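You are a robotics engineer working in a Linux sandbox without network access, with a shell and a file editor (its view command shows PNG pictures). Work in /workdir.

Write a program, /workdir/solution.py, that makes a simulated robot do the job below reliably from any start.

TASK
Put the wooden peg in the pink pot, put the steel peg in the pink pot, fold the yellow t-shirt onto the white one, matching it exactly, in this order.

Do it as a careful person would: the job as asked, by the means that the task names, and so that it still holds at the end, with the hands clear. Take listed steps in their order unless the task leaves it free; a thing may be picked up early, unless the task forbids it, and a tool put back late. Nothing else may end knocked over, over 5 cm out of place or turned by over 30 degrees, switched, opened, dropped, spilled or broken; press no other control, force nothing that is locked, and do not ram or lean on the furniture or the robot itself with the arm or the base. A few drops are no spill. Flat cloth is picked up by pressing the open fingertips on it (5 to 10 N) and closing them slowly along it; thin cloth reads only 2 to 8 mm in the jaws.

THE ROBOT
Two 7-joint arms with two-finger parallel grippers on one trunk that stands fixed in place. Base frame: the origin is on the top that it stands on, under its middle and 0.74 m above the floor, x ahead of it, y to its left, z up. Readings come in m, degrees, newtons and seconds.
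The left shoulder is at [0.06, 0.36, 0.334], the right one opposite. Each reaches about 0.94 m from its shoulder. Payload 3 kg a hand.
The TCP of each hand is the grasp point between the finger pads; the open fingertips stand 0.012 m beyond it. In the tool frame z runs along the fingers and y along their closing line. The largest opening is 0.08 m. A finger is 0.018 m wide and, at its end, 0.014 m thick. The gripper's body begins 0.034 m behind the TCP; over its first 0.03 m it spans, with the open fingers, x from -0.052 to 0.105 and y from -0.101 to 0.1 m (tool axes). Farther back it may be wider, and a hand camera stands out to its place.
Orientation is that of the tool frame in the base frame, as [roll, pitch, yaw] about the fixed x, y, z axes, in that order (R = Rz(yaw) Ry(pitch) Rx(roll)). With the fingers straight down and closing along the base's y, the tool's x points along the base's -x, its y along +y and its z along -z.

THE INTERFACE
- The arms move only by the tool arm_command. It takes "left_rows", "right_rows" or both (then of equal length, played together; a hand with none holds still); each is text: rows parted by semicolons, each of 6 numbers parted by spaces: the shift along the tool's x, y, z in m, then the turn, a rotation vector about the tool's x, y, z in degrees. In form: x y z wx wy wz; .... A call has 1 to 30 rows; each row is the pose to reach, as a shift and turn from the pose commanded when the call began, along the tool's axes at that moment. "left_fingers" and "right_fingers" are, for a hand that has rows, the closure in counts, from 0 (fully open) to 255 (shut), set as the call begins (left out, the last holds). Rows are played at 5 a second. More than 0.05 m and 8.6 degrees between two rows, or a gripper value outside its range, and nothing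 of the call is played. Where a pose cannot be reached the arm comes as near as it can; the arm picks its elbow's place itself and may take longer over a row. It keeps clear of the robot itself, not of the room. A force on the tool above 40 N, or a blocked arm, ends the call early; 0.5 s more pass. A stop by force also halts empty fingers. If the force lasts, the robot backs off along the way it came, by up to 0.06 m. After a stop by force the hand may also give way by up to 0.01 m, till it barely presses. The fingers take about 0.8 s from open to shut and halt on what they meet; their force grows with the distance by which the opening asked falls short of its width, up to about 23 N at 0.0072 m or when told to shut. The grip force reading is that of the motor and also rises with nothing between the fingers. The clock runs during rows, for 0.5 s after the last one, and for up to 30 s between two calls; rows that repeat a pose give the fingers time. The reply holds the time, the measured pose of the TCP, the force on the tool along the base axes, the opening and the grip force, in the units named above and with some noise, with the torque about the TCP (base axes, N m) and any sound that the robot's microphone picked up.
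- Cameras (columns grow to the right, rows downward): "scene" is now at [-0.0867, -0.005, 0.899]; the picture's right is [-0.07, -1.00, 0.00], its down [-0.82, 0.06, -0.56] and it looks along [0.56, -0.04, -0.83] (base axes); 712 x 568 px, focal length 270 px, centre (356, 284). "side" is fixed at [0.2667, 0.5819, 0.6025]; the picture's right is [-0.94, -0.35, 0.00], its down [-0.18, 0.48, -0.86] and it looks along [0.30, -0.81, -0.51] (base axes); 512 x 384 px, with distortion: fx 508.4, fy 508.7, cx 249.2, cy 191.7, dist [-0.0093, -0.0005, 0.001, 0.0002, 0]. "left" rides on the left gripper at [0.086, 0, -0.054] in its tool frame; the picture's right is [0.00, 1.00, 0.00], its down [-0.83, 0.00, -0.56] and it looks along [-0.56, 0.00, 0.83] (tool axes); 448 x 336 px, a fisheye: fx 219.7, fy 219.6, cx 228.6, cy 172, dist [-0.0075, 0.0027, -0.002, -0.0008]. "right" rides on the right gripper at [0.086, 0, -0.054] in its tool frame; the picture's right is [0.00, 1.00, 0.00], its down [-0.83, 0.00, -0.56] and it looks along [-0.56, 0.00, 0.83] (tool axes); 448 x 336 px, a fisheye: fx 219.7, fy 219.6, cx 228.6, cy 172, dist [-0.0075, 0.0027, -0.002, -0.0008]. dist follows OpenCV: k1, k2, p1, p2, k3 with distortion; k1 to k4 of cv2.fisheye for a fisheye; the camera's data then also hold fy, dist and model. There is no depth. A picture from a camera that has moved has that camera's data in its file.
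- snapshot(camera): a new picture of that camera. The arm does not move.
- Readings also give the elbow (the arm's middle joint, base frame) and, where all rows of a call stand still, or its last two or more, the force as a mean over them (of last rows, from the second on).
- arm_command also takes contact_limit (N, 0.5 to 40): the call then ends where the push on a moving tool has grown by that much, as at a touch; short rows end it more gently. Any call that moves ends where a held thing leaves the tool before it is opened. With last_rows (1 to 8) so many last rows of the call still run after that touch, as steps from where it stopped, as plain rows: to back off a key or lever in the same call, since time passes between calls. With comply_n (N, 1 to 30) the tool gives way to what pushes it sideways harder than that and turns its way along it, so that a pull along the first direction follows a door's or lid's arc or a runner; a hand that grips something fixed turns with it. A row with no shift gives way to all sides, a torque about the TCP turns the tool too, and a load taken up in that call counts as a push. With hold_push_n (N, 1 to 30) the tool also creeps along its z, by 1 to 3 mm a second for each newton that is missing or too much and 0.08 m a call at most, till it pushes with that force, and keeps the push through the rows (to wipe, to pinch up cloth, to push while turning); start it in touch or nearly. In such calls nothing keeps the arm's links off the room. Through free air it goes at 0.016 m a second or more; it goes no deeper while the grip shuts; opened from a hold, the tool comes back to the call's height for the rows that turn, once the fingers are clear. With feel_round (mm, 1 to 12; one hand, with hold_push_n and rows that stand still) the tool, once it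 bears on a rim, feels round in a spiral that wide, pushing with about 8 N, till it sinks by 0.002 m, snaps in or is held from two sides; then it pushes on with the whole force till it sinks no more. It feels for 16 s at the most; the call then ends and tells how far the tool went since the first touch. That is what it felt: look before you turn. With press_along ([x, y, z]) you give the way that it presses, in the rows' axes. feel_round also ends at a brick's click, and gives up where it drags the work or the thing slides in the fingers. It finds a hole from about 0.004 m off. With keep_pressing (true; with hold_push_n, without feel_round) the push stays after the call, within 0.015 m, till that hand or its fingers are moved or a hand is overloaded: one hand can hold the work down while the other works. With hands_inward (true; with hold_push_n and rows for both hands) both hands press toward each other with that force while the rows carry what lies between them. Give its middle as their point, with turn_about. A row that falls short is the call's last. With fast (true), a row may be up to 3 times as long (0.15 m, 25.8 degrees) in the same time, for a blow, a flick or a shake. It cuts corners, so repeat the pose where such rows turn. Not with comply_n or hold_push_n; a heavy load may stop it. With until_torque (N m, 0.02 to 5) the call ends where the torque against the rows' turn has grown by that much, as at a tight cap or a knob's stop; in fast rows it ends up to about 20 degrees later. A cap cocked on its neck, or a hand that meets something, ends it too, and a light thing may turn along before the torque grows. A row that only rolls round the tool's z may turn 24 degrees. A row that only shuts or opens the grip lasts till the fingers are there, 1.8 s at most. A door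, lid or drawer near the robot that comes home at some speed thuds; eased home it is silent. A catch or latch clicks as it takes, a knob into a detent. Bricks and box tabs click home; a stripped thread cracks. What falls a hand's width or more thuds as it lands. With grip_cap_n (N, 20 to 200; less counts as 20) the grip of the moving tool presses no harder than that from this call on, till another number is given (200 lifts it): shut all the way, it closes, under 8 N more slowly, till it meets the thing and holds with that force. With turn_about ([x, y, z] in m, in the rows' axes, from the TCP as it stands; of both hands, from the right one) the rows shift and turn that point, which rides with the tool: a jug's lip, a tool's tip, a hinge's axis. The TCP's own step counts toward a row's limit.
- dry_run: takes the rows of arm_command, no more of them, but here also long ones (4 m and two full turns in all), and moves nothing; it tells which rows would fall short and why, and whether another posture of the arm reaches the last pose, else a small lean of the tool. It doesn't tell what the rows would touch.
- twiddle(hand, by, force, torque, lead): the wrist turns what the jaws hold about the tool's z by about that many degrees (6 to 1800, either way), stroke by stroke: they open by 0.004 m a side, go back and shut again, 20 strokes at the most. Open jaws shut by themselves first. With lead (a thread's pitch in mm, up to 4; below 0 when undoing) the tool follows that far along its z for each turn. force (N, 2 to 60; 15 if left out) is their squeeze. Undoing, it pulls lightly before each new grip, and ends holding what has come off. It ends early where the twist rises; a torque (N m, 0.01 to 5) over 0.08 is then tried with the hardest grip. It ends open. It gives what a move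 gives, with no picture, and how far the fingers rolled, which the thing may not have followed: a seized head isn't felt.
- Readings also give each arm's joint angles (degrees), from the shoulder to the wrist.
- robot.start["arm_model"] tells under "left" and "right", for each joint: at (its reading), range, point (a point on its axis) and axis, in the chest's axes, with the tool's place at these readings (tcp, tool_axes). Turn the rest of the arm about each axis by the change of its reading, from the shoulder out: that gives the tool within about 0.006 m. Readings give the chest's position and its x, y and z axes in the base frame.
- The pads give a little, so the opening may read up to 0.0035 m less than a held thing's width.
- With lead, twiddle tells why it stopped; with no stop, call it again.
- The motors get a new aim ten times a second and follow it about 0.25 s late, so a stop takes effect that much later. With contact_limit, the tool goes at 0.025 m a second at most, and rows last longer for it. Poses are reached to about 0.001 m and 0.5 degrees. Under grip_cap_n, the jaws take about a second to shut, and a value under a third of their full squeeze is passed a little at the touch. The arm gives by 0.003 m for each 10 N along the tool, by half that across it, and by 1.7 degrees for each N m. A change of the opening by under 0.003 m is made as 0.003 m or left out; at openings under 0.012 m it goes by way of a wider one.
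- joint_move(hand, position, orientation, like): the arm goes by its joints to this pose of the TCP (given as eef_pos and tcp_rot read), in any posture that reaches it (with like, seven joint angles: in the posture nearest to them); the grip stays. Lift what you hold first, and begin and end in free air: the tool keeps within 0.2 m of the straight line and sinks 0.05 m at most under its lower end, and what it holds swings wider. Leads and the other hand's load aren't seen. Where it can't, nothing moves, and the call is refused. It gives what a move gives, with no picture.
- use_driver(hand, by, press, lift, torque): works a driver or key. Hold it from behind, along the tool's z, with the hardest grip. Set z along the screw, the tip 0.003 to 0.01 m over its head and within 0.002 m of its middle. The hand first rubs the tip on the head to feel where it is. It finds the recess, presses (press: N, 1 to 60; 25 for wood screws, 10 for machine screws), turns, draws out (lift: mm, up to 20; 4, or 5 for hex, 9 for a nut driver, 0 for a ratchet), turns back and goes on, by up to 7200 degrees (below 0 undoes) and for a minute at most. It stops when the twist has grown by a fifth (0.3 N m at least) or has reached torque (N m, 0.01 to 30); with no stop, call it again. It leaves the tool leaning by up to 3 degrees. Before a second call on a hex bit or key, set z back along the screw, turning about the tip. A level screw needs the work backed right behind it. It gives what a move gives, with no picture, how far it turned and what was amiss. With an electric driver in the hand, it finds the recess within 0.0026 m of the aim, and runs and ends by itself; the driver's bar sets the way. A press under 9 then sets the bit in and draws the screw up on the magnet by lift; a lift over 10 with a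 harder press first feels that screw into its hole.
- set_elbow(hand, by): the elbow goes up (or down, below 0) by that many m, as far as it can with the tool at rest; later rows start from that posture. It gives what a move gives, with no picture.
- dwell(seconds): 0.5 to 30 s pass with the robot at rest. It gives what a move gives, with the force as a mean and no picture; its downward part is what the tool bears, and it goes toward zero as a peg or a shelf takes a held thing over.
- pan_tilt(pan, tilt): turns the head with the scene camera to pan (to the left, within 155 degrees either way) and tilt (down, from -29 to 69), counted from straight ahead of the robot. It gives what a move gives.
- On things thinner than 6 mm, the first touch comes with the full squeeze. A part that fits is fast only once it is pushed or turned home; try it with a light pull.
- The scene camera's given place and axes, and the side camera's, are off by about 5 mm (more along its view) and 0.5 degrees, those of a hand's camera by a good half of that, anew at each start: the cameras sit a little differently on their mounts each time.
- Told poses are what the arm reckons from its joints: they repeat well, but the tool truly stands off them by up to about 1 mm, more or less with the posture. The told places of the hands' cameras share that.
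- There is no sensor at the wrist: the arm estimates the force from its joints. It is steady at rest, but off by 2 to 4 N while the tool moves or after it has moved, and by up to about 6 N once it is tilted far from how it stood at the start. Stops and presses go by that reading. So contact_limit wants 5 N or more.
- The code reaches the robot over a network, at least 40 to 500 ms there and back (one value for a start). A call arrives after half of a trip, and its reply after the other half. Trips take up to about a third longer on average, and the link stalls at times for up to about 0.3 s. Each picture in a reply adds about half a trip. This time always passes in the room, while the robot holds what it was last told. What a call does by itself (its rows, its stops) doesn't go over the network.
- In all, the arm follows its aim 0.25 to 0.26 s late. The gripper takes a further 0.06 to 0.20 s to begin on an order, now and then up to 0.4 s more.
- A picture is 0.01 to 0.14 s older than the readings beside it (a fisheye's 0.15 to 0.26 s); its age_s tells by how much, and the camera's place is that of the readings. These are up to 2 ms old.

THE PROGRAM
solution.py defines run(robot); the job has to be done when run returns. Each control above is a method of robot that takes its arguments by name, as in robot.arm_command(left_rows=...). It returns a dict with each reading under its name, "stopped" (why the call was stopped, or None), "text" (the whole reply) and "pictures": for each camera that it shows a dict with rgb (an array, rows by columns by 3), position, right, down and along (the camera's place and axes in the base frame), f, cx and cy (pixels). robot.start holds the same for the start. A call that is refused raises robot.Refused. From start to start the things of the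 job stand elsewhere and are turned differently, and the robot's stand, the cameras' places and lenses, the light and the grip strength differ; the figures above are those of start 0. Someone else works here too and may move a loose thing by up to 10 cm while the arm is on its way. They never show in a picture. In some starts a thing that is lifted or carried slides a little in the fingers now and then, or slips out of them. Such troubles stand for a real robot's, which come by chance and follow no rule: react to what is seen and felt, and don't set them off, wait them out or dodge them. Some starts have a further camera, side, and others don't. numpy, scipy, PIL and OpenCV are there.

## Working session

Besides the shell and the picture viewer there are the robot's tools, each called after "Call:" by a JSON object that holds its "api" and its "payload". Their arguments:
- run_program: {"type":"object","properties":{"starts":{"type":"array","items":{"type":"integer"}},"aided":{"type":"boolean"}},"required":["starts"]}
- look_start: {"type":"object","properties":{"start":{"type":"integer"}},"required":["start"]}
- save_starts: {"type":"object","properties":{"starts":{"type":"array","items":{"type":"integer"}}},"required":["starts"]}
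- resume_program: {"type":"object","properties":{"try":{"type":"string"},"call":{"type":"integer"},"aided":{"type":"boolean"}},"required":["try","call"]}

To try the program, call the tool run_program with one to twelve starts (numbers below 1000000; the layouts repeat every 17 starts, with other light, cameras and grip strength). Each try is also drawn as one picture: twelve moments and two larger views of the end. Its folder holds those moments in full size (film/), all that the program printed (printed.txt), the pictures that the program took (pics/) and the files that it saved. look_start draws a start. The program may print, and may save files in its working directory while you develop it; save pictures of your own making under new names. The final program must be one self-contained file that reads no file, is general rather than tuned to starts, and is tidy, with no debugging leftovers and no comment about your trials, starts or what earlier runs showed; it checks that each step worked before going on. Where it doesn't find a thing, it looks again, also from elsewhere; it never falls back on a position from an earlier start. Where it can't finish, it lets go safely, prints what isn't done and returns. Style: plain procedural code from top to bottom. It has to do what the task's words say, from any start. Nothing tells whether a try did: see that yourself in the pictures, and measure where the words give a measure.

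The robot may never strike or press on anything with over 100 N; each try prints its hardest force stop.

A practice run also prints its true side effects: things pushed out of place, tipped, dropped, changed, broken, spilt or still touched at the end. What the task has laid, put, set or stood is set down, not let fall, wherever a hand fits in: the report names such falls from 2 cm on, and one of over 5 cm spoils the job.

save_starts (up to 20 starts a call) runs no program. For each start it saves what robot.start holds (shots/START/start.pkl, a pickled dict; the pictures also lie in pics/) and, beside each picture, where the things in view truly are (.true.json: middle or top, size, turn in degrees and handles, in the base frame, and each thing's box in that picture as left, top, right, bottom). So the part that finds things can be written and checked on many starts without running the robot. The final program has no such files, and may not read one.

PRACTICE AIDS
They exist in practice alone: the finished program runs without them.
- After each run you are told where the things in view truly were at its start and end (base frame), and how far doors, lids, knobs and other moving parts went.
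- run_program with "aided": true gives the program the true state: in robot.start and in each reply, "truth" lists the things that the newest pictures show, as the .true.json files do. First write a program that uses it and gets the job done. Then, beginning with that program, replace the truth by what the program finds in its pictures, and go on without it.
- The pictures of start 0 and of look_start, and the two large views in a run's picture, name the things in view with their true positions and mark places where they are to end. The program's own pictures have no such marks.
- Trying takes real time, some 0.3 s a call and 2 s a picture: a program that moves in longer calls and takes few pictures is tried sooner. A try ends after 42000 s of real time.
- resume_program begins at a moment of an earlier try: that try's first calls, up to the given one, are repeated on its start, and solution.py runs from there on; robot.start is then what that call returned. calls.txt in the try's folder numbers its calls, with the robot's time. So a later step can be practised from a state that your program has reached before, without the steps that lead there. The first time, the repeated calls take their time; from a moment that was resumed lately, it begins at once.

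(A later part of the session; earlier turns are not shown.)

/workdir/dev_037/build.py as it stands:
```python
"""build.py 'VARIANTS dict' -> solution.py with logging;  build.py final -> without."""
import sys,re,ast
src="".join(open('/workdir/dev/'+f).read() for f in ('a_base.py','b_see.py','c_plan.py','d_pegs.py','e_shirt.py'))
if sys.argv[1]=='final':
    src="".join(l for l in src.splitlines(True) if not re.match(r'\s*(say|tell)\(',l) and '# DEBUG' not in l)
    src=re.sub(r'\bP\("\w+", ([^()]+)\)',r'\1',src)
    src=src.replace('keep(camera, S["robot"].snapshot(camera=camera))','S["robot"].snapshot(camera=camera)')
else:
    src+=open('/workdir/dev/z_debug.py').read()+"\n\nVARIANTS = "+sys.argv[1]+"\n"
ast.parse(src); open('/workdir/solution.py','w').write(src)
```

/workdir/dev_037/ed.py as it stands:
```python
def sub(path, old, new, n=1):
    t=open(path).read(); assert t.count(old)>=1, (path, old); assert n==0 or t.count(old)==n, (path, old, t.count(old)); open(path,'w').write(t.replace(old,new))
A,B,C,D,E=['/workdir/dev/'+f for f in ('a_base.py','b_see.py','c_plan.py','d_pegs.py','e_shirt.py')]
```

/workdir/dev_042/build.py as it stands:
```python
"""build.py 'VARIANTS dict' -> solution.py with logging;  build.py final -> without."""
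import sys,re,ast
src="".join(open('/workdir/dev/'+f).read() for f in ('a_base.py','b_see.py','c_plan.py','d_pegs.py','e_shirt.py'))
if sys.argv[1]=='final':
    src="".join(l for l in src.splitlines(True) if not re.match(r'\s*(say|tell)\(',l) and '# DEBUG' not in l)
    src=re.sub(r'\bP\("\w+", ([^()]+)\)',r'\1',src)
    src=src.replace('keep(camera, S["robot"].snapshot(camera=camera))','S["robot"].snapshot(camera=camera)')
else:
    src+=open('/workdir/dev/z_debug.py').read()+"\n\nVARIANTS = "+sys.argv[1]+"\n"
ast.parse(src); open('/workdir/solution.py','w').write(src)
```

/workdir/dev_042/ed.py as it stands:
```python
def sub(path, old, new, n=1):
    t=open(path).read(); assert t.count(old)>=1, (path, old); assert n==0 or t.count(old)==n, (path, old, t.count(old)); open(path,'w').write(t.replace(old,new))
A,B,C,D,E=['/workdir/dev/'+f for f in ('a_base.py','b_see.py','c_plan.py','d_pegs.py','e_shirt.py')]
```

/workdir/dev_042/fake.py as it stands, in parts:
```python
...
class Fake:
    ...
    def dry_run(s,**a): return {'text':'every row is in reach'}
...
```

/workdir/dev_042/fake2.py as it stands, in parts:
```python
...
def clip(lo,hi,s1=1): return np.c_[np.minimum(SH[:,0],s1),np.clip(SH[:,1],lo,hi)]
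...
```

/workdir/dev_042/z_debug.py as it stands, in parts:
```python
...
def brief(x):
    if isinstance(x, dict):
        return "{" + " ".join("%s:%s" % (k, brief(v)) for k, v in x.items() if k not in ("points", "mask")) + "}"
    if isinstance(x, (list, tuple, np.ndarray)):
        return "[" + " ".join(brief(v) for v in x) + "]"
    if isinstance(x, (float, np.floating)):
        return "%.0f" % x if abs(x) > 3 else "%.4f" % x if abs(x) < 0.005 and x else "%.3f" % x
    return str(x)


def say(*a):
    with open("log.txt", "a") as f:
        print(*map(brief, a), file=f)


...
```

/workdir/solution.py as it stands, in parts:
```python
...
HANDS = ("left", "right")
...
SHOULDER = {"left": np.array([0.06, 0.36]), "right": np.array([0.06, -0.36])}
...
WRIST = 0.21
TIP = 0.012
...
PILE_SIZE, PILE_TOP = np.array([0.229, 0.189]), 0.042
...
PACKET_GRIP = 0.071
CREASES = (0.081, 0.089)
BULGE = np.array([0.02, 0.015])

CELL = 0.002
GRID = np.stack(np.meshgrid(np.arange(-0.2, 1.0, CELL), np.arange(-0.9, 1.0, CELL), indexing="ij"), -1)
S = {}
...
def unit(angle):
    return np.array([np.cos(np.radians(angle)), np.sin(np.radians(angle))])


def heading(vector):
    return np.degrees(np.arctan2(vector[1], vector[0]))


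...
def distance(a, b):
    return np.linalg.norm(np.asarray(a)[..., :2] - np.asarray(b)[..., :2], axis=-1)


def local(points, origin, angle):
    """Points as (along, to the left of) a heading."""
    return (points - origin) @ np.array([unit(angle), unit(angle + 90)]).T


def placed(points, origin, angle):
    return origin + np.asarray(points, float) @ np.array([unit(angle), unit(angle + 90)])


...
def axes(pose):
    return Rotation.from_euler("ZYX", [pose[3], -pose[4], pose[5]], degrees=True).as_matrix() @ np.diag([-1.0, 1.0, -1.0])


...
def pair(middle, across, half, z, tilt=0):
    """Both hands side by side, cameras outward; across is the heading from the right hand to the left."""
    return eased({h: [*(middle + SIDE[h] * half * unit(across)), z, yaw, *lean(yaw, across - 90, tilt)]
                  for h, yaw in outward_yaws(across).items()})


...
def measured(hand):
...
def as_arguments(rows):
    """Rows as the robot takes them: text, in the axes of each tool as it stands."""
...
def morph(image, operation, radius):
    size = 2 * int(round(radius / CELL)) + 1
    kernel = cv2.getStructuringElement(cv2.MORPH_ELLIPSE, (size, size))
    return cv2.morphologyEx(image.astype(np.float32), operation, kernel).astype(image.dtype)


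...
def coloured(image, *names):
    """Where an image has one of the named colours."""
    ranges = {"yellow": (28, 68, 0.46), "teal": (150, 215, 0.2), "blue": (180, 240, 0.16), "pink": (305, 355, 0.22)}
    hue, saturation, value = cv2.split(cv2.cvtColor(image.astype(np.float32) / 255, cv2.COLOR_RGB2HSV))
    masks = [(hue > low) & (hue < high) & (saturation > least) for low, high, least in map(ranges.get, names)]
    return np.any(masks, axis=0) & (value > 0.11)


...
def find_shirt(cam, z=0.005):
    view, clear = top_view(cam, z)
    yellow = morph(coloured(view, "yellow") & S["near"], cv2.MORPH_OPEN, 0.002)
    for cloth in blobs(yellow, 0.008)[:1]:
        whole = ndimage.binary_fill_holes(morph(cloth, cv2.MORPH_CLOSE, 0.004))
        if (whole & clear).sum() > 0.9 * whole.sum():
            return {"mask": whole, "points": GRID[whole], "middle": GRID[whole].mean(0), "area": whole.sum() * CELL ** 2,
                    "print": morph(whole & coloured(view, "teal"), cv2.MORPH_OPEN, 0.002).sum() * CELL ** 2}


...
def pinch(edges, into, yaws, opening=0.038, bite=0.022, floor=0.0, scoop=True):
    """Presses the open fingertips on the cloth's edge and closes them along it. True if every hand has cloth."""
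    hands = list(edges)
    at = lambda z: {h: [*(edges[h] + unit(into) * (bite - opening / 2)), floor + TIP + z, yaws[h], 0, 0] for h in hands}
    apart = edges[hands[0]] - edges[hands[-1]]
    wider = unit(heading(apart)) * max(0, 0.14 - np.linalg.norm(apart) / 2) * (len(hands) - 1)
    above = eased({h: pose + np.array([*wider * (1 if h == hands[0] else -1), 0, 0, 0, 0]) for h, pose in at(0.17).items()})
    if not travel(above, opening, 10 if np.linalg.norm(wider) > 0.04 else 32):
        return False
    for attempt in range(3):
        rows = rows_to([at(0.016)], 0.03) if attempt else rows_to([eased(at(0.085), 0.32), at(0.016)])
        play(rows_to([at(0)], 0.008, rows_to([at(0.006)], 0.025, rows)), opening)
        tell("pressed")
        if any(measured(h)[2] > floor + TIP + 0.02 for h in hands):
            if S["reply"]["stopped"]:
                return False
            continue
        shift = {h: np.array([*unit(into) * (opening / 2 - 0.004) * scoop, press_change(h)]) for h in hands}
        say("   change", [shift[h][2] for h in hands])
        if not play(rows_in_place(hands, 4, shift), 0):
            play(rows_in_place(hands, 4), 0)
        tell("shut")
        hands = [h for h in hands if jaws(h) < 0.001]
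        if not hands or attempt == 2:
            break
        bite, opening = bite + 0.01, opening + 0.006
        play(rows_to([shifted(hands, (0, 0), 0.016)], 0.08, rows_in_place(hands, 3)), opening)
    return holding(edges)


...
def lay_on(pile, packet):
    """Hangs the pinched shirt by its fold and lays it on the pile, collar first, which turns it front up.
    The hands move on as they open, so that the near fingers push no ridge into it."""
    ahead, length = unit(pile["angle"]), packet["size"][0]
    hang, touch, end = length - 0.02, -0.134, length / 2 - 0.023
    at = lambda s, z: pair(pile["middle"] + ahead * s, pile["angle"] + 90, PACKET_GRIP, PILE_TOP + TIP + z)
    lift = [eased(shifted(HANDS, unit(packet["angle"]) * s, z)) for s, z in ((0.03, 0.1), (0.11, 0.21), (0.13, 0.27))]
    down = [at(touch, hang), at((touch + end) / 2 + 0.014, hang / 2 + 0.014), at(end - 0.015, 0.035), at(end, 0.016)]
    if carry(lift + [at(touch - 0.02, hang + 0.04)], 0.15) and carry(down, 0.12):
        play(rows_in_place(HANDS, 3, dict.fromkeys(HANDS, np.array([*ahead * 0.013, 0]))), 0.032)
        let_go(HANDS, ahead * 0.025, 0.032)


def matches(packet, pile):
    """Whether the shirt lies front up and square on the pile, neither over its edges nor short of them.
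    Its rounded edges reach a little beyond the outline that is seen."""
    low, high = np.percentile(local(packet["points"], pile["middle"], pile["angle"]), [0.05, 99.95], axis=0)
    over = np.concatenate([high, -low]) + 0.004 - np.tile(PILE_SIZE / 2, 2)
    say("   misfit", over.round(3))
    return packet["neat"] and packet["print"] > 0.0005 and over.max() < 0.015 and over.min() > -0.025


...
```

View /workdir/v/m.png

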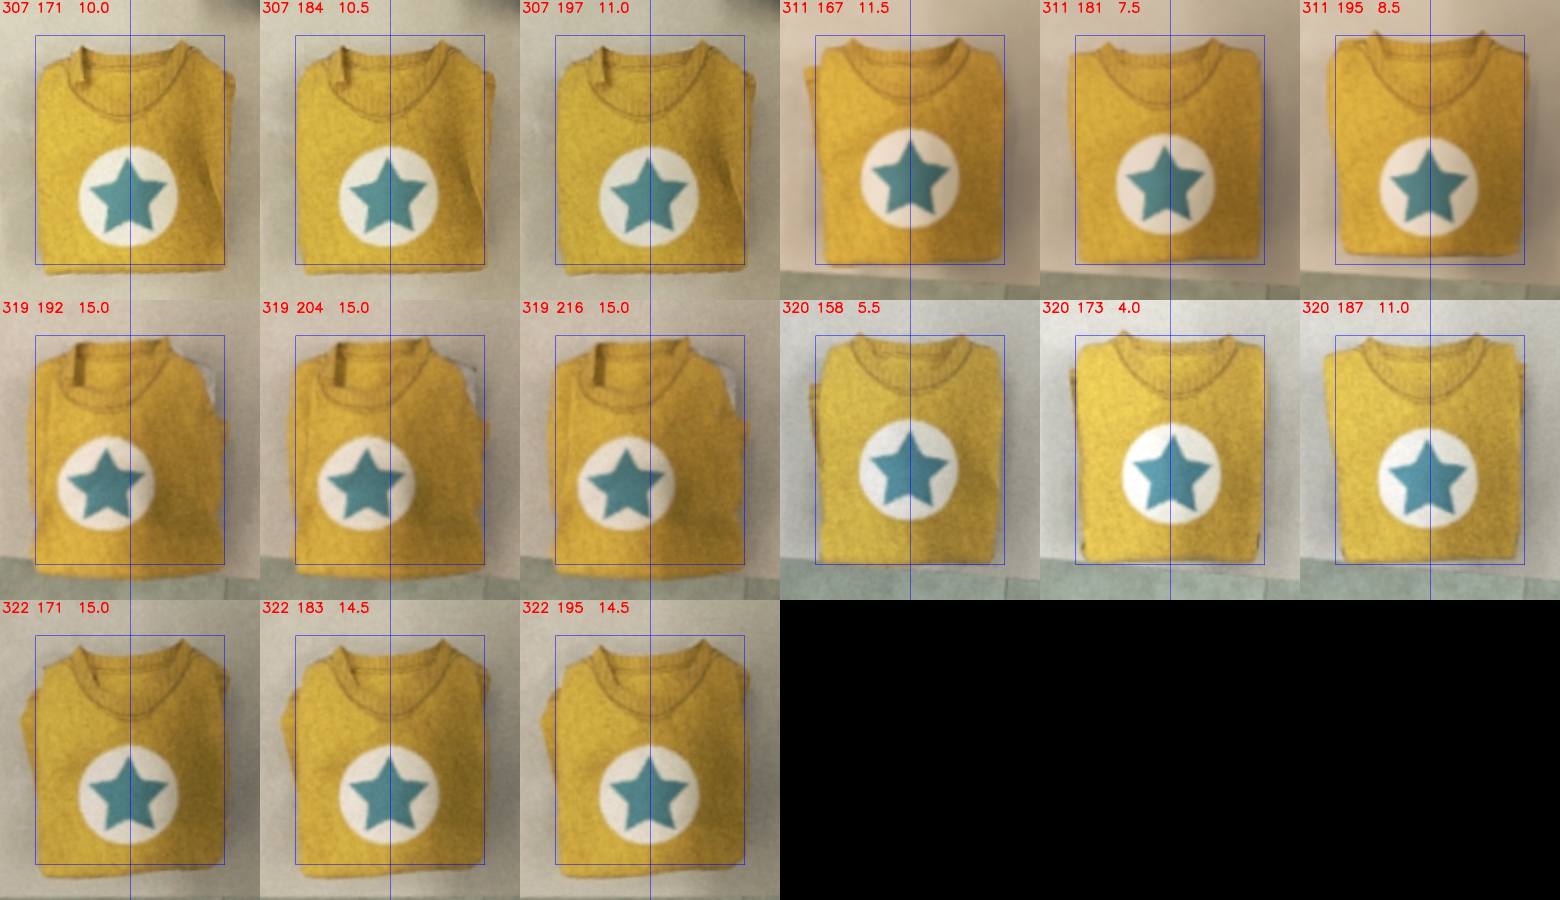

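```bash
cd /workdir; cp solution.py dev/dbg_044.py; cp dev/final_042.py solution.py; for r in runs/044_start307 runs/044_start319 runs/044_start322 runs/044_start311; do echo "== $r"; awk '/misfit/{f++} f==1' $r/log.txt | cut -c1-200 | head -24; done; echo; echo "== 319 before"; grep -nE "packet|hem score|shut|side " runs/044_start319/log.txt | cut -c1-180 | head -50
```

```text
== runs/044_start307
   misfit [0.010 0.012 -0.007 0.0020]
   lay 2 True {centre:[0.538 0.294 0.055] top_z:0.080 own_corners:[[0.427 0.250 0.051] [0.447 0.347 0.062] [0.499 0.347 0.054] [0.508 0.233 0.053]] lies_open:0.270 neck:[0.424 0.298 0.045]} {centre:[0
   unwind right [34 45 11 68 -9 66 -40] [40 45 2.400 68 -1.800 65 -44]
   unwind left [-19 13 13 118 -4 49 -97] [-19 13 13 118 -4 49 -97]
   resync left [-0.000 0.000 0.015 0.000 -0.200 0.200] None [right hand out of reach, approached as far as the arm can: row 5 (row 5: the arm is stretched; short by 0.009 m and 2.0 degrees)]
   resync right [-0.000 -0.000 0.024 -0.100 1.500 -1.100] None [right hand out of reach, approached as far as the arm can: row 5 (row 5: the arm is stretched; short by 0.009 m and 2.0 degrees)]
[pressed] t=314.5 real=4280 | l 0.637 0.359 0.073 -93 -0 0 F[-0.7, -0.6, -1.6] w0.0550 | r 0.632 0.217 0.082 86 1 -1 F[-2.2, -0.2, 0.5] w0.0545
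   resync left [-0.000 0.000 0.016 0.000 -0.200 0.200] None [right hand out of reach, approached as far as the arm can: row 1 (row 1: the arm is stretched; short by 0.003 m and 1.0 degrees)]
   resync right [-0.0010 -0.0010 0.024 -0.100 1.000 -1.100] None [right hand out of reach, approached as far as the arm can: row 1 (row 1: the arm is stretched; short by 0.003 m and 1.0 degrees)]
[pressed] t=315.3 real=4301 | l 0.637 0.359 0.074 -94 -0 0 F[-0.5, -0.5, -1.4] w0.0550 | r 0.631 0.216 0.082 86 1 -1 F[-2.0, 0.1, 0.1] w0.0545
   resync left [-0.000 0.000 0.017 0.000 0.400 -0.200] None [right hand out of reach, approached as far as the arm can: row 1 (row 1: the arm is stretched; short by 0.003 m and 0.0 degrees)]
   resync right [-0.0020 -0.0020 0.022 -0.200 0.900 -0.700] None [right hand out of reach, approached as far as the arm can: row 1 (row 1: the arm is stretched; short by 0.003 m and 0.0 degrees)]
[pressed] t=316.1 real=4324 | l 0.638 0.359 0.075 -93 0 -0 F[-0.7, 0.6, -0.9] w0.0550 | r 0.630 0.215 0.080 86 1 -1 F[-2.1, 0.2, 0.1] w0.0545
   unwind left [-23 -10 44 126 -14 69 -64] [-7 -8 29 126 -17 70 -62]
#24see: area 0.0400 print 0.0022 {centre:[0.538 0.294 0.055] top_z:0.080 own_corners:[[0.427 0.250 0.051] [0.447 0.347 0.062] [0.499 0.347 0.054] [0.508 0.233 0.053]] lies_open:0.270 neck:[0.424 0.298
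[see] t=328.9 real=4473 | l 0.522 0.231 0.339 -90 -21 0 F[0.1, -0.7, -2.1] w0.0799 | r 0.480 -0.323 0.300 87 -0 -0 F[-1.2, -0.6, -0.5] w0.0795
   packet [0.534 0.295] 176 [0.215 0.187] fill 0.989 True
== runs/044_start319
   misfit [0.016 0.005 -0.0030 0.009]
   lay 2 False {centre:[0.598 0.211 0.058] top_z:0.084 own_corners:[[0.537 0.150 0.047] [0.529 0.260 0.049] [0.542 0.300 0.051] [0.566 0.148 0.063]] lies_open:0.300 neck:[0.463 0.196 0.043]} {centre:[
   unwind left [25 20 -27 111 11 52 -90] [-9 18 9 110 -4 52 -80]
   resync left [-0.000 0.000 0.016 -0.100 -0.000 0.000] None [right hand out of reach, approached as far as the arm can: row 6 (row 6: the arm is stretched; short by 0.014 m and 3.0 degrees)]
   resync right [-0.0010 0.000 0.030 0.200 1.900 -2.900] None [right hand out of reach, approached as far as the arm can: row 6 (row 6: the arm is stretched; short by 0.014 m and 3.0 degrees)]
[pressed] t=385.5 real=4832 | l 0.683 0.294 0.074 -82 -0 0 F[2.1, 1.2, 0.9] w0.0548 | r 0.697 0.153 0.088 98 2 -3 F[1.6, -0.2, 1.7] w0.0551
   resync left [-0.000 0.000 0.016 0.000 -0.000 0.000] None [right hand out of reach, approached as far as the arm can: row 1 (row 1: the arm is stretched; short by 0.004 m and 1.0 degrees)]
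   resync right [-0.0010 -0.0020 0.029 0.100 1.800 -2.800] None [right hand out of reach, approached as far as the arm can: row 1 (row 1: the arm is stretched; short by 0.004 m and 1.0 degrees)]
[pressed] t=386.3 real=4854 | l 0.683 0.294 0.074 -82 -0 0 F[2.4, 1.2, 0.6] w0.0548 | r 0.697 0.151 0.087 98 2 -3 F[0.1, -2.1, 0.7] w0.0551
   resync left [-0.000 -0.000 0.016 -0.100 -0.100 -0.000] None [right hand out of reach, approached as far as the arm can: row 1 (row 1: the arm is stretched; short by 0.004 m and 1.0 degrees)]
   resync right [-0.0010 -0.0010 0.029 0.100 1.500 -2.500] None [right hand out of reach, approached as far as the arm can: row 1 (row 1: the arm is stretched; short by 0.004 m and 1.0 degrees)]
[pressed] t=387.2 real=4876 | l 0.683 0.294 0.074 -82 -0 -0 F[1.3, 1.5, 0.5] w0.0548 | r 0.697 0.151 0.087 98 1 -3 F[-0.7, -0.9, 1.3] w0.0551
   unwind left [-15 10 46 108 -25 78 -51] [48 7 -20 108 -17 75 -57]
#28see: area 0.0408 print 0.0019 {centre:[0.598 0.211 0.058] top_z:0.084 own_corners:[[0.537 0.150 0.047] [0.529 0.260 0.049] [0.542 0.300 0.051] [0.566 0.148 0.063]] lies_open:0.300 neck:[0.463 0.196
[see] t=400.6 real=4993 | l 0.576 0.151 0.339 -90 -21 0 F[1.3, -1.4, -0.9] w0.0795 | r 0.477 -0.323 0.299 98 -0 0 F[1.6, 0.0, 0.5] w0.0799
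   packet [0.587 0.209] 188 [0.228 0.186] fill 0.963 True
== runs/044_start322
   misfit [0.014 0.006 -0.006 0.016]
   lay 2 False {centre:[0.563 0.262 0.055] top_z:0.078 own_corners:[[0.477 0.210 0.050] [0.451 0.321 0.048] [0.522 0.344 0.057] [0.538 0.203 0.059]] lies_open:0.280 neck:[0.446 0.264 0.043]} {centre:[
   unwind right [28 46 16 68 -13 61 -48] [38 45 0.700 68 -0.400 60 -54]
   resync left [0.0010 -0.000 0.016 0.000 -0.100 -0.200] None [right hand out of reach, approached as far as the arm can: row 6 (row 6: the arm is stretched; short by 0.016 m and 4.0 degrees)]
   resync right [-0.0010 -0.0010 0.032 0.000 2.400 -3.000] None [right hand out of reach, approached as far as the arm can: row 6 (row 6: the arm is stretched; short by 0.016 m and 4.0 degrees)]
[pressed] t=359.5 real=4691 | l 0.654 0.339 0.074 -87 -0 -0 F[0.9, 1.2, 0.2] w0.0550 | r 0.661 0.197 0.090 93 2 -3 F[0.0, 0.9, -0.2] w0.0546
   resync left [0.000 -0.000 0.016 0.000 -0.100 -0.200] None [right hand out of reach, approached as far as the arm can: row 1 (row 1: the arm is stretched; short by 0.005 m and 1.0 degrees)]
   resync right [-0.0010 -0.0010 0.030 0.000 2.300 -2.900] None [right hand out of reach, approached as far as the arm can: row 1 (row 1: the arm is stretched; short by 0.005 m and 1.0 degrees)]
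[pressed] t=360.6 real=4715 | l 0.654 0.340 0.074 -87 -0 -0 F[0.9, 1.4, 0.0] w0.0550 | r 0.660 0.197 0.088 93 2 -3 F[0.6, 1.7, 0.1] w0.0546
   resync left [0.000 -0.000 0.016 0.000 -0.100 -0.200] None [right hand out of reach, approached as far as the arm can: row 1 (row 1: the arm is stretched; short by 0.004 m and 1.0 degrees)]
   resync right [-0.0020 -0.0020 0.030 -0.000 2.400 -2.500] None [right hand out of reach, approached as far as the arm can: row 1 (row 1: the arm is stretched; short by 0.004 m and 1.0 degrees)]
[pressed] t=361.7 real=4741 | l 0.654 0.340 0.074 -87 -0 -0 F[0.9, 1.3, -0.1] w0.0550 | r 0.660 0.196 0.088 93 2 -3 F[0.0, 0.5, -1.2] w0.0546
   unwind left [-17 -4 41 120 -18 72 -59] [0.200 -2.300 24 120 -19 72 -58]
#24see: area 0.0403 print 0.0022 {centre:[0.563 0.262 0.055] top_z:0.078 own_corners:[[0.477 0.210 0.050] [0.451 0.321 0.048] [0.522 0.344 0.057] [0.538 0.203 0.059]] lies_open:0.280 neck:[0.447 0.265
[see] t=375.6 real=4855 | l 0.545 0.203 0.339 -90 -21 0 F[0.7, 0.1, 0.2] w0.0800 | r 0.477 -0.322 0.301 93 -0 -0 F[0.3, -0.1, 0.0] w0.0796
   packet [0.557 0.264] 183 [0.215 0.191] fill 0.982 True
== runs/044_start311
   misfit [0.0030 0.0040 -0.0030 0.011]
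   lay 2 True {centre:[0.573 0.222 0.056] top_z:0.078 own_corners:[[0.480 0.149 0.048] [0.488 0.261 0.054] [0.546 0.289 0.056] [0.550 0.157 0.054]] lies_open:0.270 neck:[0.461 0.209 0.043]} {centre:[0
   unwind left [27 16 -30 116 10 50 -92] [-10 14 9 116 -2.900 50 -83]
[pressed] t=333.6 real=4569 | l 0.659 0.306 0.064 -84 -0 -0 F[0.1, -0.7, 0.7] w0.0549 | r 0.671 0.164 0.070 96 0 0 F[-1.2, 0.5, 0.6] w0.0549
   change [0.0022 0.0040]
[shut] t=335.1 real=4620 | l 0.636 0.304 0.066 -84 -0 -0 F[0.5, -1.3, 1.1] w0.0070 | r 0.648 0.161 0.073 97 0 0 F[-0.8, -0.3, 0.4] w0.0067
   resync left [0.000 0.000 0.005 0.100 -0.100 0.000] None [left joints allow a turn about the tool's z of: [190.0, -180.0]]
   resync right [-0.0020 -0.0030 0.011 0.100 0.300 -0.400] None [left joints allow a turn about the tool's z of: [190.0, -180.0]]
[carried] t=339.6 real=4755 | l 0.404 0.286 0.292 -86 -0 0 F[0.2, -1.8, -0.7] w0.0070 | r 0.410 0.141 0.297 94 0 -0 F[-0.3, -0.2, 0.0] w0.0067
[carried] t=343.7 real=4898 | l 0.641 0.298 0.070 -87 0 0 F[-0.5, -1.4, -0.6] w0.0070 | r 0.648 0.158 0.070 93 4 -5 F[-2.7, -1.1, 1.7] w0.0067
   unwind left [-43 12 75 111 -30 79 -48] [44 4 -17 112 -18 75 -57]
#24see: area 0.0383 print 0.0021 {centre:[0.571 0.217 0.056] top_z:0.077 own_corners:[[0.481 0.174 0.048] [0.469 0.247 0.047] [0.530 0.279 0.055] [0.549 0.156 0.056]] lies_open:0.270 neck:[0.465 0.204
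[see] t=356.8 real=5056 | l 0.562 0.163 0.339 -90 -21 0 F[-0.1, -0.7, -0.4] w0.0795 | r 0.478 -0.323 0.301 93 -0 0 F[0.1, -0.9, -1.2] w0.0795
   packet [0.567 0.221] 184 [0.208 0.185] fill 0.998 True

== 319 before
5:[peg shut] t=27.1 real=132 | l 0.478 0.323 0.300 -0 -0 0 F[0.9, 0.4, 0.4] w0.0799 | r 0.608 -0.154 0.015 180 -0 0 F[1.1, -1.1, 1.8] w0.0159
10:[peg shut] t=59.0 real=291 | l 0.478 0.323 0.300 -0 -0 0 F[0.9, 0.6, -0.2] w0.0799 | r 0.650 -0.310 0.015 -72 0 0 F[1.1, -1.3, 2.9] w0.0000
13:[peg shut] t=76.6 real=371 | l 0.478 0.323 0.300 -0 -0 0 F[1.0, 0.5, -0.9] w0.0799 | r 0.582 -0.275 0.020 108 -0 -0 F[1.0, 0.0, 1.7] w0.0155
19:   hem score 0.688 length 0.151 [0.499 0.119] 68 [418 254 69 -74 2742] None
24:[shut] t=110.2 real=782 | l 0.469 0.254 0.017 -60 0 0 F[-0.8, -2.3, 6.8] w0.0048 | r 0.568 0.086 0.015 120 -0 -0 F[1.1, -1.4, 6.5] w0.0041
32:   hem score 0.985 length 0.267 [0.419 0.211] -9 [27 254 79 -55 1578] spread
37:[shut] t=143.2 real=1664 | l 0.444 0.335 0.015 -93 -0 0 F[-3.2, -0.1, 14.1] w0.0022 | r 0.427 0.058 0.015 87 0 0 F[-1.9, -0.2, 6.6] w0.0022
46:   hem score 0.992 length 0.354 [0.447 -0.034] 94 [16 141 50 -30 714] aside
50:[shut] t=183.8 real=2318 | l 0.312 -0.024 0.015 2 0 0 F[1.7, -3.3, 7.4] w0.0022 | r 0.582 -0.013 0.015 182 -0 -0 F[1.2, -2.2, 6.2] w0.0011
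57:   hem score 0.974 length 0.410 [0.269 -0.045] 29 [28 9 32 -51 152] flat
61:[shut] t=210.7 real=2782 | l 0.224 0.073 0.015 -62 0 -0 F[-1.1, 3.3, 20.4] w0.0026 | r 0.347 -0.154 0.016 118 0 -0 F[-0.8, 1.9, 12.5] w0.0037
68:   hem score 0.993 length 0.413 [0.249 -0.053] 26 [4 8 17 -32 116] flat
69:   side 1 [0.011 0.156] [0.348 0.165]
72:[shut] t=237.4 real=3164 | l 0.498 0.232 0.014 -154 -0 0 F[-0.7, 1.7, 7.0] w0.0019 | r 0.199 0.076 0.015 26 0 -0 F[-1.3, 3.3, 9.4] w0.0022
77:   side 1 [0.0011 0.087] [0.348 0.089]
78:   side -1 [0.014 0.152] [0.348 0.170]
81:[shut] t=258.5 real=3394 | l 0.629 -0.038 0.015 -154 -0 0 F[1.9, -2.4, 4.3] w0.0022 | r 0.321 -0.167 0.015 26 0 -0 F[-0.1, -0.5, 3.8] w0.0030
86:   side -1 [-0.0040 0.081] [0.348 0.096]
89:[shut] t=274.7 real=3584 | l 0.220 0.012 0.018 -64 0 -0 F[-1.9, -0.2, 7.9] w0.0015 | r 0.279 -0.116 0.016 116 0 -0 F[-0.5, -2.5, 13.0] w0.0019
95:   packet [0.507 0.074] 28 [0.212 0.187] fill 0.959 True
103:[shut] t=309.1 real=3899 | l 0.403 0.098 0.020 -62 0 0 F[-0.3, -1.9, 9.6] w0.0059 | r 0.476 -0.023 0.021 118 0 -1 F[0.3, -1.7, 8.5] w0.0067
110:   packet [0.366 -0.017] 27 [0.217 0.187] fill 0.952 True
114:[shut] t=353.7 real=4342 | l 0.263 0.008 0.020 -63 0 0 F[-0.1, -0.7, 10.3] w0.0059 | r 0.335 -0.113 0.020 117 0 -1 F[1.4, -0.7, 10.0] w0.0070
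120:   packet [0.587 0.209] 188 [0.228 0.186] fill 0.963 True
136:   packet [0.587 0.209] 188 [0.228 0.186] fill 0.963 True
152:   packet [0.587 0.209] 188 [0.228 0.186] fill 0.964 True
159:   packet [0.560 0.562] 186 [0.228 0.186] fill 0.962 True
163:    need(stack(packet), "the shirt does not lie squarely on the pile")
```

```bash
cd /workdir; sed -n 90,260p dev/a_base.py; grep -n "def stacking_place" -A16 dev/c_plan.py; grep -n "def pair" -A8 dev/*.py | grep -E "^dev/[a-e]_" 
```

```text
def lean(yaw, toward, angle):
    """Pitch and roll that lean the fingertips toward a heading."""
    return angle * unit(toward - yaw)


def overreach(hand, pose, nearest=0.345):
    """By how much the wrist is too far from its shoulder or, below zero, too near it."""
    wrist = distance(pose[:3] - WRIST * axes(pose)[:, 2], SHOULDER[hand])
    return wrist - np.clip(wrist, nearest, 0.76 - max(0, pose[2] - 0.15) ** 2)


def eased(poses, nearest=0.345):
    """The hands' poses, leaned so that their wrists are within reach. Close hands give way together."""
    leaned = {h: np.array(pose, float) for h, pose in poses.items()}
    for hand, pose in poses.items():
        excess = overreach(hand, pose, nearest)
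        angle = np.degrees(np.arcsin(np.clip(excess / WRIST, -0.45, 0.6)))
        for h in poses:
            if h == hand or excess < 0 and distance(poses[h], pose) < 0.2:
                leaned[h][4:] += lean(poses[h][3], heading(pose[:2] - SHOULDER[hand]), angle)
    return leaned


def wound(hand, yaw, place):
    """The yaw plus the whole turns that bring the last joint nearest to the middle of its range."""
    middle = heading(place[:2] - SHOULDER[hand]) - SIDE[hand] * 45
    return middle + wrap(yaw - middle)


def twist_cost(hand, yaw, place):
    """By how much the last joint would pass the safe part of its range."""
    return max(0, abs(yaw - heading(place[:2] - SHOULDER[hand]) + SIDE[hand] * 45) - 143)


def outward_yaws(across):
    return {"left": across - 180, "right": across}


def pair(middle, across, half, z, tilt=0):
    """Both hands side by side, cameras outward; across is the heading from the right hand to the left."""
    return eased({h: [*(middle + SIDE[h] * half * unit(across)), z, yaw, *lean(yaw, across - 90, tilt)]
                  for h, yaw in outward_yaws(across).items()})


def camera_pose(hand, place, height, yaw):
    """The pose, at about that yaw, in which the hand's camera looks down on a place with the wrist clear of the robot."""
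    def crowding(turn):
        wrist, twist = place + 0.135 * unit(yaw + turn), twist_cost(hand, wound(hand, yaw + turn, place), place)
        return max(0, 0.26 - distance(wrist, SHOULDER[other(hand)]), 0.22 - distance(wrist, MAST), 1e-3 * twist) + 1e-4 * abs(turn)

    pose = np.array([*place, height, wound(hand, yaw + min(range(-180, 180, 15), key=crowding), place), -21, 0])
    pose[:3] -= axes(pose) @ CAMERA
    pose[:2] -= unit(heading(pose[:2] - SHOULDER[hand])) * max(0, overreach(hand, pose) - 0.05)
    return eased({hand: pose})[hand]


# ---------------------------------------------------------------- moving

def measured(hand):
    reply = S["reply"]
    turn = Rotation.from_euler("xyz", reply[hand + "_tcp_rot"], degrees=True).as_matrix() @ np.diag([-1.0, 1.0, -1.0])
    yaw, pitch, roll = Rotation.from_matrix(turn).as_euler("ZYX", degrees=True)
    place = np.array(reply[hand + "_eef_pos"], float)
    near = heading(place[:2] - SHOULDER[hand]) + SIDE[hand] * reply[hand + "_joint angles"][6]
    return np.array([*place, near + wrap(yaw - near), -pitch, roll])


def jaws(hand):
    return S["reply"][hand + "_gripper_width"]


def note(reply):
    """Keeps the reply; a hand that stopped or fell short goes on from where it is."""
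    S["reply"] = reply
    trace(reply)  # DEBUG
    for hand in HANDS:
        now = measured(hand)
        off = np.abs(now - S["aim"][hand])
        slack = 3 if now[2] < 0.09 else 1
        if reply.get("stopped") and hand in S["moving"] or off[:3].max() > 0.004 * slack or off[3:].max() > 1.8 * slack:
            say("   resync", hand, (now - S["aim"][hand]).round(3), reply.get("stopped"), remarks(reply))
            S["aim"][hand] = now


def between(hand, a, b, part, swing):
    """The pose part of the way from a to b; with swing, on an arc about the shoulder."""
    pose = a + (b - a) * part
    if swing:
        first, last = heading(a[:2] - SHOULDER[hand]), heading(b[:2] - SHOULDER[hand])
        radius = distance(a, SHOULDER[hand]) * (1 - part) + distance(b, SHOULDER[hand]) * part
        pose[:2] = SHOULDER[hand] + unit(first + part * wrap(last - first)) * radius
    return pose


def rows_to(legs, speed=0.22, after=None, swing=False):
    """Rows of poses, five a second, through the legs; rows and legs are lists of {hand: pose}."""
    rows = list(after or [])
    for leg in legs:
        start = rows[-1] if rows else S["aim"]
        at = lambda part: {h: between(h, start[h], np.array(leg[h], float), part, swing) for h in leg}
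        steps = 10 * np.diff([list(at(part).values()) for part in np.linspace(0, 1, 11)], axis=0)
        seconds = max(0.2, np.linalg.norm(steps[..., :3], axis=-1).max() / speed, np.linalg.norm(steps[..., 3:], axis=-1).max() / 38)
        count = int(np.ceil(seconds * 5 - 1e-6))
        rows += [at(k / count) for k in range(1, count + 1)]
    return rows


def rows_in_place(hands, count, shift=None):
    """Rows that give the jaws time, with a small shift in the first two."""
    offset = lambda h, k: (shift[h] if shift else np.zeros(3)) * min(1, k / 2) + [0, 0, 0.0003 * (1 - k % 2)]
    return [{h: S["aim"][h] + [*offset(h, k), 0, 0, 0] for h in hands} for k in range(1, count + 1)]


def as_arguments(rows):
    """Rows as the robot takes them: text, in the axes of each tool as it stands."""
    arguments = {}
    for hand in rows[0]:
        origin, back = S["aim"][hand], axes(S["aim"][hand]).T
        steps = [(*back @ (row[hand] - origin)[:3], *Rotation.from_matrix(back @ axes(row[hand])).as_rotvec(degrees=True)) for row in rows]
        arguments[hand + "_rows"] = "; ".join("%.5f %.5f %.5f %.3f %.3f %.3f" % step for step in steps)
    return arguments


def in_reach(legs):
    """Whether the arms can follow the legs without meeting each other or their limits."""
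    reply = S["robot"].dry_run(**as_arguments(rows_to(legs, 0.245)[:30]))
    say("   dry", reply["text"][:150])
    return "fall short" not in reply["text"]


def play(rows, opening=None, **options):
    """Plays rows in as few calls as may be. False if the robot stopped them."""
    S["moving"] = list(rows[0])
    while rows:
        count = min(30, len(rows))
        while count > 1 and any(abs(row[h][3] - S["aim"][h][3]) > 165 for row in rows[:count] for h in row):
            count -= 1
        fingers = {hand + "_fingers": int(round(255 * (1 - opening / 0.08))) for hand in rows[0] if opening is not None}
        reply = S["robot"].arm_command(**as_arguments(rows[:count]), **fingers, **options)
        end = rows[count - 1]
        S["aim"].update(end)
        note(reply)
        if reply["stopped"]:
            return False
        rows = rows[count:]
        if rows and any(S["aim"][h] is not end[h] for h in end):
            rows = rows_to(rows[:1]) + rows[1:]
    return True


def move(legs, opening=None, speed=0.22, **options):
    return play(rows_to(legs, speed), opening, **options)


def shifted(hands, shift, up):
    return {h: S["aim"][h] + [*shift, up, 0, 0, 0] for h in hands}


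def arrived(goals):
    return all(np.linalg.norm(measured(h)[:3] - pose[:3]) < 0.01 for h, pose in goals.items())


def unwind(hand, pose):
    """Goes to a pose by the joints, into the plain posture that has the elbow over the line from shoulder to wrist."""
    wrist = (pose[:3] - WRIST * axes(pose)[:, 2])[:2] - SHOULDER[hand]
    upper, elbow, lower = (np.interp(np.linalg.norm(wrist), [0.33, 0.76], ends) for ends in ((-12, 50), (166, 75), (27, 60)))
    like = [-SIDE[hand] * heading(wrist), upper, 0, elbow, 0, lower, np.clip(SIDE[hand] * (pose[3] - heading(wrist)), -205, 115)]
    turn = Rotation.from_matrix(axes(pose)).as_euler("xyz", degrees=True)
    try:
        reply = S["robot"].joint_move(hand=hand, position=pose[:3].tolist(), orientation=turn.tolist(), like=np.array(like).tolist())
90:def stacking_place(pile, side):
91-    """Where the pile, pushed from one side, is in the reach of both hands."""
92-    outline = [(s, 0.08) for s in (-0.11, 0, 0.125)]
93-    grips = [side_by_side(0.1, PACKET_GRIP, 0.12), side_by_side(-0.13, PACKET_GRIP, 0.3)]
94-    lengths = np.arange(0.05, 0.42, 0.01)
95-    options = []
96-    for turn in np.arange(-18, 19, 2):
97-        angle = pile["angle"] + turn
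98-        lane = pile["middle"] + unit(angle - 90 * side) * lengths[:, None]
99-        on_the_way = np.cumsum(place_cost(lane, angle, outline, []))
100-        cost = place_cost(lane, angle, outline, grips) + 0.1 * on_the_way + 0.02 * lengths + 2e-5 * turn ** 2
101-        options.append((cost.min(), tuple(lane[cost.argmin()]), angle))
102-    say("   stack", min(options))
103-    return {"middle": np.array(min(options)[1]), "angle": min(options)[2]}
104-
105-
106-def resting_place(fold, angle):
dev/a_base.py:129:def pair(middle, across, half, z, tilt=0):
dev/a_base.py-130-    """Both hands side by side, cameras outward; across is the heading from the right hand to the left."""
dev/a_base.py-131-    return eased({h: [*(middle + SIDE[h] * half * unit(across)), z, yaw, *lean(yaw, across - 90, tilt)]
dev/a_base.py-132-                  for h, yaw in outward_yaws(across).items()})
dev/a_base.py-133-
dev/a_base.py-134-
dev/a_base.py-135-def camera_pose(hand, place, height, yaw):
dev/a_base.py-136-    """The pose, at about that yaw, in which the hand's camera looks down on a place with the wrist clear of the robot."""
dev/a_base.py-137-    def crowding(turn):
```

```bash
cd /workdir; for r in 307 319 322; do echo == $r; grep -n "snapshot" runs/044_start$r/calls.txt | tail -6; grep -E "   pile |fit " runs/044_start$r/log.txt | tail -2 | cut -c1-200; grep -B6 -m1 misfit runs/044_start$r/log.txt | cut -c1-200; ls -l --time-style=full-iso runs/044_start$r/log.txt runs/044_start$r/solution.py| cut -c30-; done; nproc; uptime
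```

```text
== 307
126:126 275.0 s snapshot
137:137 306.2 s snapshot
149:149 329.0 s snapshot
160:160 352.0 s snapshot
161:161 352.2 s snapshot
169:169 365.9 s snapshot
   misfit [0.010 0.012 -0.007 0.0020]
   misfit [0.010 0.012 -0.007 0.0010]
[carried] t=287.1 real=3939 | l 0.372 0.373 0.285 -93 1 -9 F[0.8, -0.3, -1.8] w0.0062 | r 0.364 0.231 0.286 87 -1 9 F[-0.7, 0.2, 0.1] w0.0060
[carried] t=291.6 real=4080 | l 0.609 0.358 0.071 -94 -0 -0 F[-1.3, 2.1, 1.1] w0.0063 | r 0.601 0.216 0.072 86 6 -5 F[-2.2, -0.1, 2.3] w0.0060
   unwind left [94 -19 -66 124 -36 79 -47] [-5 -8 26 126 -17 70 -62]
#23see: area 0.0400 print 0.0022 {centre:[0.538 0.294 0.055] top_z:0.080 own_corners:[[0.427 0.250 0.051] [0.447 0.347 0.062] [0.499 0.347 0.054] [0.508 0.233 0.053]] lies_open:0.270 neck:[0.424 0.298
[see] t=306.1 real=4237 | l 0.522 0.231 0.338 -90 -21 -0 F[-0.4, -0.6, 1.3] w0.0799 | r 0.478 -0.324 0.300 87 -0 -0 F[-0.3, 0.8, 0.4] w0.0795
   packet [0.534 0.294] 176 [0.215 0.188] fill 0.990 True
   misfit [0.010 0.012 -0.007 0.0020]
3 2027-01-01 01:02:38.724560209 +0000 runs/044_start307/log.txt
4 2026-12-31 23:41:16.040479414 +0000 runs/044_start307/solution.py
== 319
144:144 346.0 s snapshot
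155:155 377.0 s snapshot
166:166 400.7 s snapshot
177:177 427.2 s snapshot
178:178 427.5 s snapshot
187:187 444.6 s snapshot
   misfit [0.016 0.005 -0.0030 0.009]
   misfit [0.016 0.005 -0.0030 0.009]
[carried] t=358.2 real=4474 | l 0.416 0.269 0.290 -85 0 -0 F[0.1, -2.5, -1.5] w0.0059 | r 0.429 0.129 0.291 95 -0 0 F[1.4, -1.5, 1.8] w0.0070
[carried] t=363.2 real=4629 | l 0.655 0.289 0.071 -85 0 -0 F[0.2, -1.6, 1.8] w0.0059 | r 0.667 0.149 0.072 95 5 -7 F[-2.3, -3.2, 4.8] w0.0070
   unwind left [139 -27 -100 106 -42 87 -40] [51 7 -24 108 -16 75 -58]
#27see: area 0.0407 print 0.0019 {centre:[0.598 0.211 0.058] top_z:0.084 own_corners:[[0.537 0.150 0.047] [0.529 0.260 0.049] [0.542 0.300 0.051] [0.566 0.148 0.063]] lies_open:0.300 neck:[0.463 0.196
[see] t=376.8 real=4795 | l 0.576 0.151 0.339 -90 -21 0 F[-0.2, -1.6, 0.6] w0.0795 | r 0.478 -0.324 0.300 95 0 -0 F[2.9, 0.4, 1.5] w0.0799
   packet [0.587 0.209] 188 [0.228 0.186] fill 0.963 True
   misfit [0.016 0.005 -0.0030 0.009]
2 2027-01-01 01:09:41.719445929 +0000 runs/044_start319/log.txt
4 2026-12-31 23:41:10.701122815 +0000 runs/044_start319/solution.py
== 322
124:124 318.1 s snapshot
135:135 350.9 s snapshot
146:146 375.9 s snapshot
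157:157 400.6 s snapshot
158:158 401.2 s snapshot
166:166 417.9 s snapshot
   misfit [0.014 0.006 -0.006 0.015]
   misfit [0.014 0.006 -0.006 0.015]
[carried] t=331.0 real=4299 | l 0.391 0.335 0.280 -90 -0 -4 F[2.2, -0.3, 1.2] w0.0060 | r 0.389 0.193 0.281 90 0 4 F[0.1, 0.6, -0.9] w0.0059
[carried] t=336.1 real=4483 | l 0.624 0.334 0.070 -90 -0 -0 F[0.1, -0.1, 3.2] w0.0062 | r 0.624 0.193 0.072 90 6 -6 F[-0.8, 2.4, 3.5] w0.0060
   unwind left [115 -22 -82 117 -39 83 -43] [21 -1.900 4 119 -20 73 -58]
#23see: area 0.0403 print 0.0022 {centre:[0.563 0.262 0.055] top_z:0.078 own_corners:[[0.477 0.210 0.050] [0.451 0.321 0.048] [0.522 0.344 0.057] [0.538 0.203 0.059]] lies_open:0.280 neck:[0.446 0.264
[see] t=350.4 real=4661 | l 0.544 0.203 0.338 -90 -21 0 F[0.9, 1.2, 0.6] w0.0800 | r 0.478 -0.324 0.300 90 -0 -0 F[-0.1, 1.1, -0.5] w0.0796
   packet [0.557 0.264] 183 [0.215 0.191] fill 0.982 True
   misfit [0.014 0.006 -0.006 0.016]
3 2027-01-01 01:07:34.351333398 +0000 runs/044_start322/log.txt
4 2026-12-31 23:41:16.036550361 +0000 runs/044_start322/solution.py
2
 01:43:15 up 2 days,  4:49,  0 users,  load average: 0.38, 0.14, 0.04
```

```bash
cd /workdir; python3 - <<'E'
import sys; sys.path.insert(0,'/workdir/dev')
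from ed import *
sub(A,'''def wound(hand, yaw, place):''','''def stretched(hand, place, z, yaw):
    """An upright pose or, beyond the arm's length, one leaned about the closing line so that both fingertips stay level."""
    excess = max(0, distance(place, SHOULDER[hand]) - 0.79)
    share = unit(yaw) @ unit(heading(place - SHOULDER[hand]))
    return [*place, z, yaw, np.degrees(np.arcsin(np.clip(excess / WRIST * share / max(share ** 2, 0.25), -0.3, 0.3))), 0]


def wound(hand, yaw, place):''')
sub(E,'''    at = lambda z: {h: [*(edges[h] + unit(into) * (bite - opening / 2)), floor + TIP + z, yaws[h], 0, 0] for h in hands}
''','''    at = lambda z: {h: stretched(h, edges[h] + unit(into) * (bite - opening / 2), floor + TIP + z, yaws[h]) for h in hands}
''')
sub(E,'''    at = lambda s, z: pair(pile["middle"] + ahead * s, pile["angle"] + 90, PACKET_GRIP, PILE_TOP + TIP + z)
''','''    middle = placed(LANDING, pile["middle"], pile["angle"])
    at = lambda s, z: pair(middle + ahead * s, pile["angle"] + 90, PACKET_GRIP, PILE_TOP + TIP + z)
''')
sub(A,'''BULGE = np.array([0.02, 0.015])
''','''BULGE = np.array([0.02, 0.015])
LANDING = (-0.003, 0.002)
''')
sub(B,'''            return {"mask": whole, "points": GRID[whole], "middle": GRID[whole].mean(0), "area": whole.sum() * CELL ** 2,
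                    "print": morph(whole & coloured(view, "teal"), cv2.MORPH_OPEN, 0.002).sum() * CELL ** 2}
''','''            printed = GRID[morph(whole & coloured(view, "teal"), cv2.MORPH_OPEN, 0.002)]
            return {"mask": whole, "points": GRID[whole], "middle": GRID[whole].mean(0), "area": whole.sum() * CELL ** 2,
                    "print": len(printed) * CELL ** 2, "print points": printed}
''')
sub(E,'''    """Whether the shirt lies front up and square on the pile, neither over its edges nor short of them.
    Its rounded edges reach a little beyond the outline that is seen."""
''','''    """Whether the shirt lies front up on the pile, with the print under its collar in the middle, neither over the pile's edges
    nor short of them. Its rounded edges reach a little beyond the outline that is seen."""
    if not packet["neat"] or packet["print"] < 0.0005:
        return False
    aside = np.median(local(packet["print points"], pile["middle"], pile["angle"])[:, 1])
''')
sub(E,'''    return packet["neat"] and packet["print"] > 0.0005 and over.max() < 0.015 and over.min() > -0.025
''','''    return abs(aside) < 0.025 and over.max() < 0.015 and over.min() > -0.025
''')
sub(E,'''    say("   misfit", over.round(3))''','''    say("   misfit", over.round(3), aside)''')
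sub('/workdir/dev/z_debug.py','("points", "mask")','("points", "mask", "print points")')
E
python3 dev/build.py final; cp solution.py dev/final_045.py; diff dev/final_042.py solution.py; awk 'length>140' solution.py | wc -l
# offline: the new check on every recorded sighting, and how many recorded pinches would have been leaned
cat > /tmp/chk.py <<'E'
import sys,glob,re; sys.path[:0]=['/workdir','/workdir/dev']
import numpy as np
from solution import *
n=far=0
for f in glob.glob('/workdir/runs/04[14]_start*/log.txt')+glob.glob('/workdir/runs/037_start*/log.txt'):
    for l in open(f):
        if l.startswith('[pressed]'):
            for h,m in zip(HANDS,re.findall(r'\| [lr] (\S+) (\S+) (\S+)',l)):
                p=np.array(m,float)
                if p[2]<0.04:
                    n+=1; d=distance(p,SHOULDER[h]); far+=d>0.79
                    if d>0.79: print(f[-22:-8],h,round(d,3))
print(n,'table pinches,',far,'beyond 0.79')
for p,y in (((0.636,0.219),86),((0.702,0.155),98),((0.666,0.200),93)):
    q=np.array(stretched('right',np.array(p),0.058,y)); print(q.round(3),distance(q[:3]-WRIST*axes(q)[:,2],SHOULDER['right']).round(3))
E
python3 /tmp/chk.py
cat dev/final_045.py > solution.py; cat >> solution.py <<'E'


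def run(robot):
    S.update(robot=robot, reply=robot.start, moving=[])
    S["aim"] = {hand: measured(hand) for hand in HANDS}
    for p, y in (((0.636, 0.219), 86), ((0.702, 0.155), 98), ((0.666, 0.200), 93), ((0.675, 0.21), 93)):
        for q in (stretched("right", np.array(p), 0.056, y), [*p, 0.056, y, 0, 0]):
            a = S["aim"]["right"]; q = np.array(q, float)
            rows = [{"right": np.array([0.55, 0.0, 0.3, y, 0, 0])}, {"right": q + [0, 0, 0.04, 0, 0, 0]}, {"right": q}]
            away = {"left": np.array([0.45, 0.55, 0.35, 0, 0, 0])}
            print(q.round(3), robot.dry_run(**as_arguments([{**r, **away} for r in rows]))["text"][:230].replace("\n", " "))
E
```

```text
30a31
> LANDING = (-0.003, 0.002)
113a115,121
> def stretched(hand, place, z, yaw):
>     """An upright pose or, beyond the arm's length, one leaned about the closing line so that both fingertips stay level."""
>     excess = max(0, distance(place, SHOULDER[hand]) - 0.79)
>     share = unit(yaw) @ unit(heading(place - SHOULDER[hand]))
>     return [*place, z, yaw, np.degrees(np.arcsin(np.clip(excess / WRIST * share / max(share ** 2, 0.25), -0.3, 0.3))), 0]
> 
> 
374a383
>             printed = GRID[morph(whole & coloured(view, "teal"), cv2.MORPH_OPEN, 0.002)]
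376c385
<                     "print": morph(whole & coloured(view, "teal"), cv2.MORPH_OPEN, 0.002).sum() * CELL ** 2}
---
>                     "print": len(printed) * CELL ** 2, "print points": printed}
822c831
<     at = lambda z: {h: [*(edges[h] + unit(into) * (bite - opening / 2)), floor + TIP + z, yaws[h], 0, 0] for h in hands}
---
>     at = lambda z: {h: stretched(h, edges[h] + unit(into) * (bite - opening / 2), floor + TIP + z, yaws[h]) for h in hands}
1120c1129,1130
<     at = lambda s, z: pair(pile["middle"] + ahead * s, pile["angle"] + 90, PACKET_GRIP, PILE_TOP + TIP + z)
---
>     middle = placed(LANDING, pile["middle"], pile["angle"])
>     at = lambda s, z: pair(middle + ahead * s, pile["angle"] + 90, PACKET_GRIP, PILE_TOP + TIP + z)
1129c1139,1143
<     """Whether the shirt lies front up and square on the pile, neither over its edges nor short of them."""
---
>     """Whether the shirt lies front up on the pile, with the print under its collar in the middle, neither over the pile's edges
>     nor short of them. Its rounded edges reach a little beyond the outline that is seen."""
>     if not packet["neat"] or packet["print"] < 0.0005:
>         return False
>     aside = np.median(local(packet["print points"], pile["middle"], pile["angle"])[:, 1])
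1131,1132c1145,1146
<     over = np.concatenate([high, -low]) - np.tile(PILE_SIZE / 2, 2)
<     return packet["neat"] and packet["print"] > 0.0005 and over.max() < 0.015 and over.min() > -0.025
---
>     over = np.concatenate([high, -low]) + 0.004 - np.tile(PILE_SIZE / 2, 2)
>     return abs(aside) < 0.025 and over.max() < 0.015 and over.min() > -0.025
0
168 table pinches, 0 beyond 0.79
[6.360e-01 2.190e-01 5.800e-02 8.600e+01 9.681e+00 0.000e+00] 0.79
[7.0200e-01 1.5500e-01 5.8000e-02 9.8000e+01 1.7458e+01 0.0000e+00] 0.793
[6.6600e-01 2.0000e-01 5.8000e-02 9.3000e+01 1.5168e+01 0.0000e+00] 0.791
```

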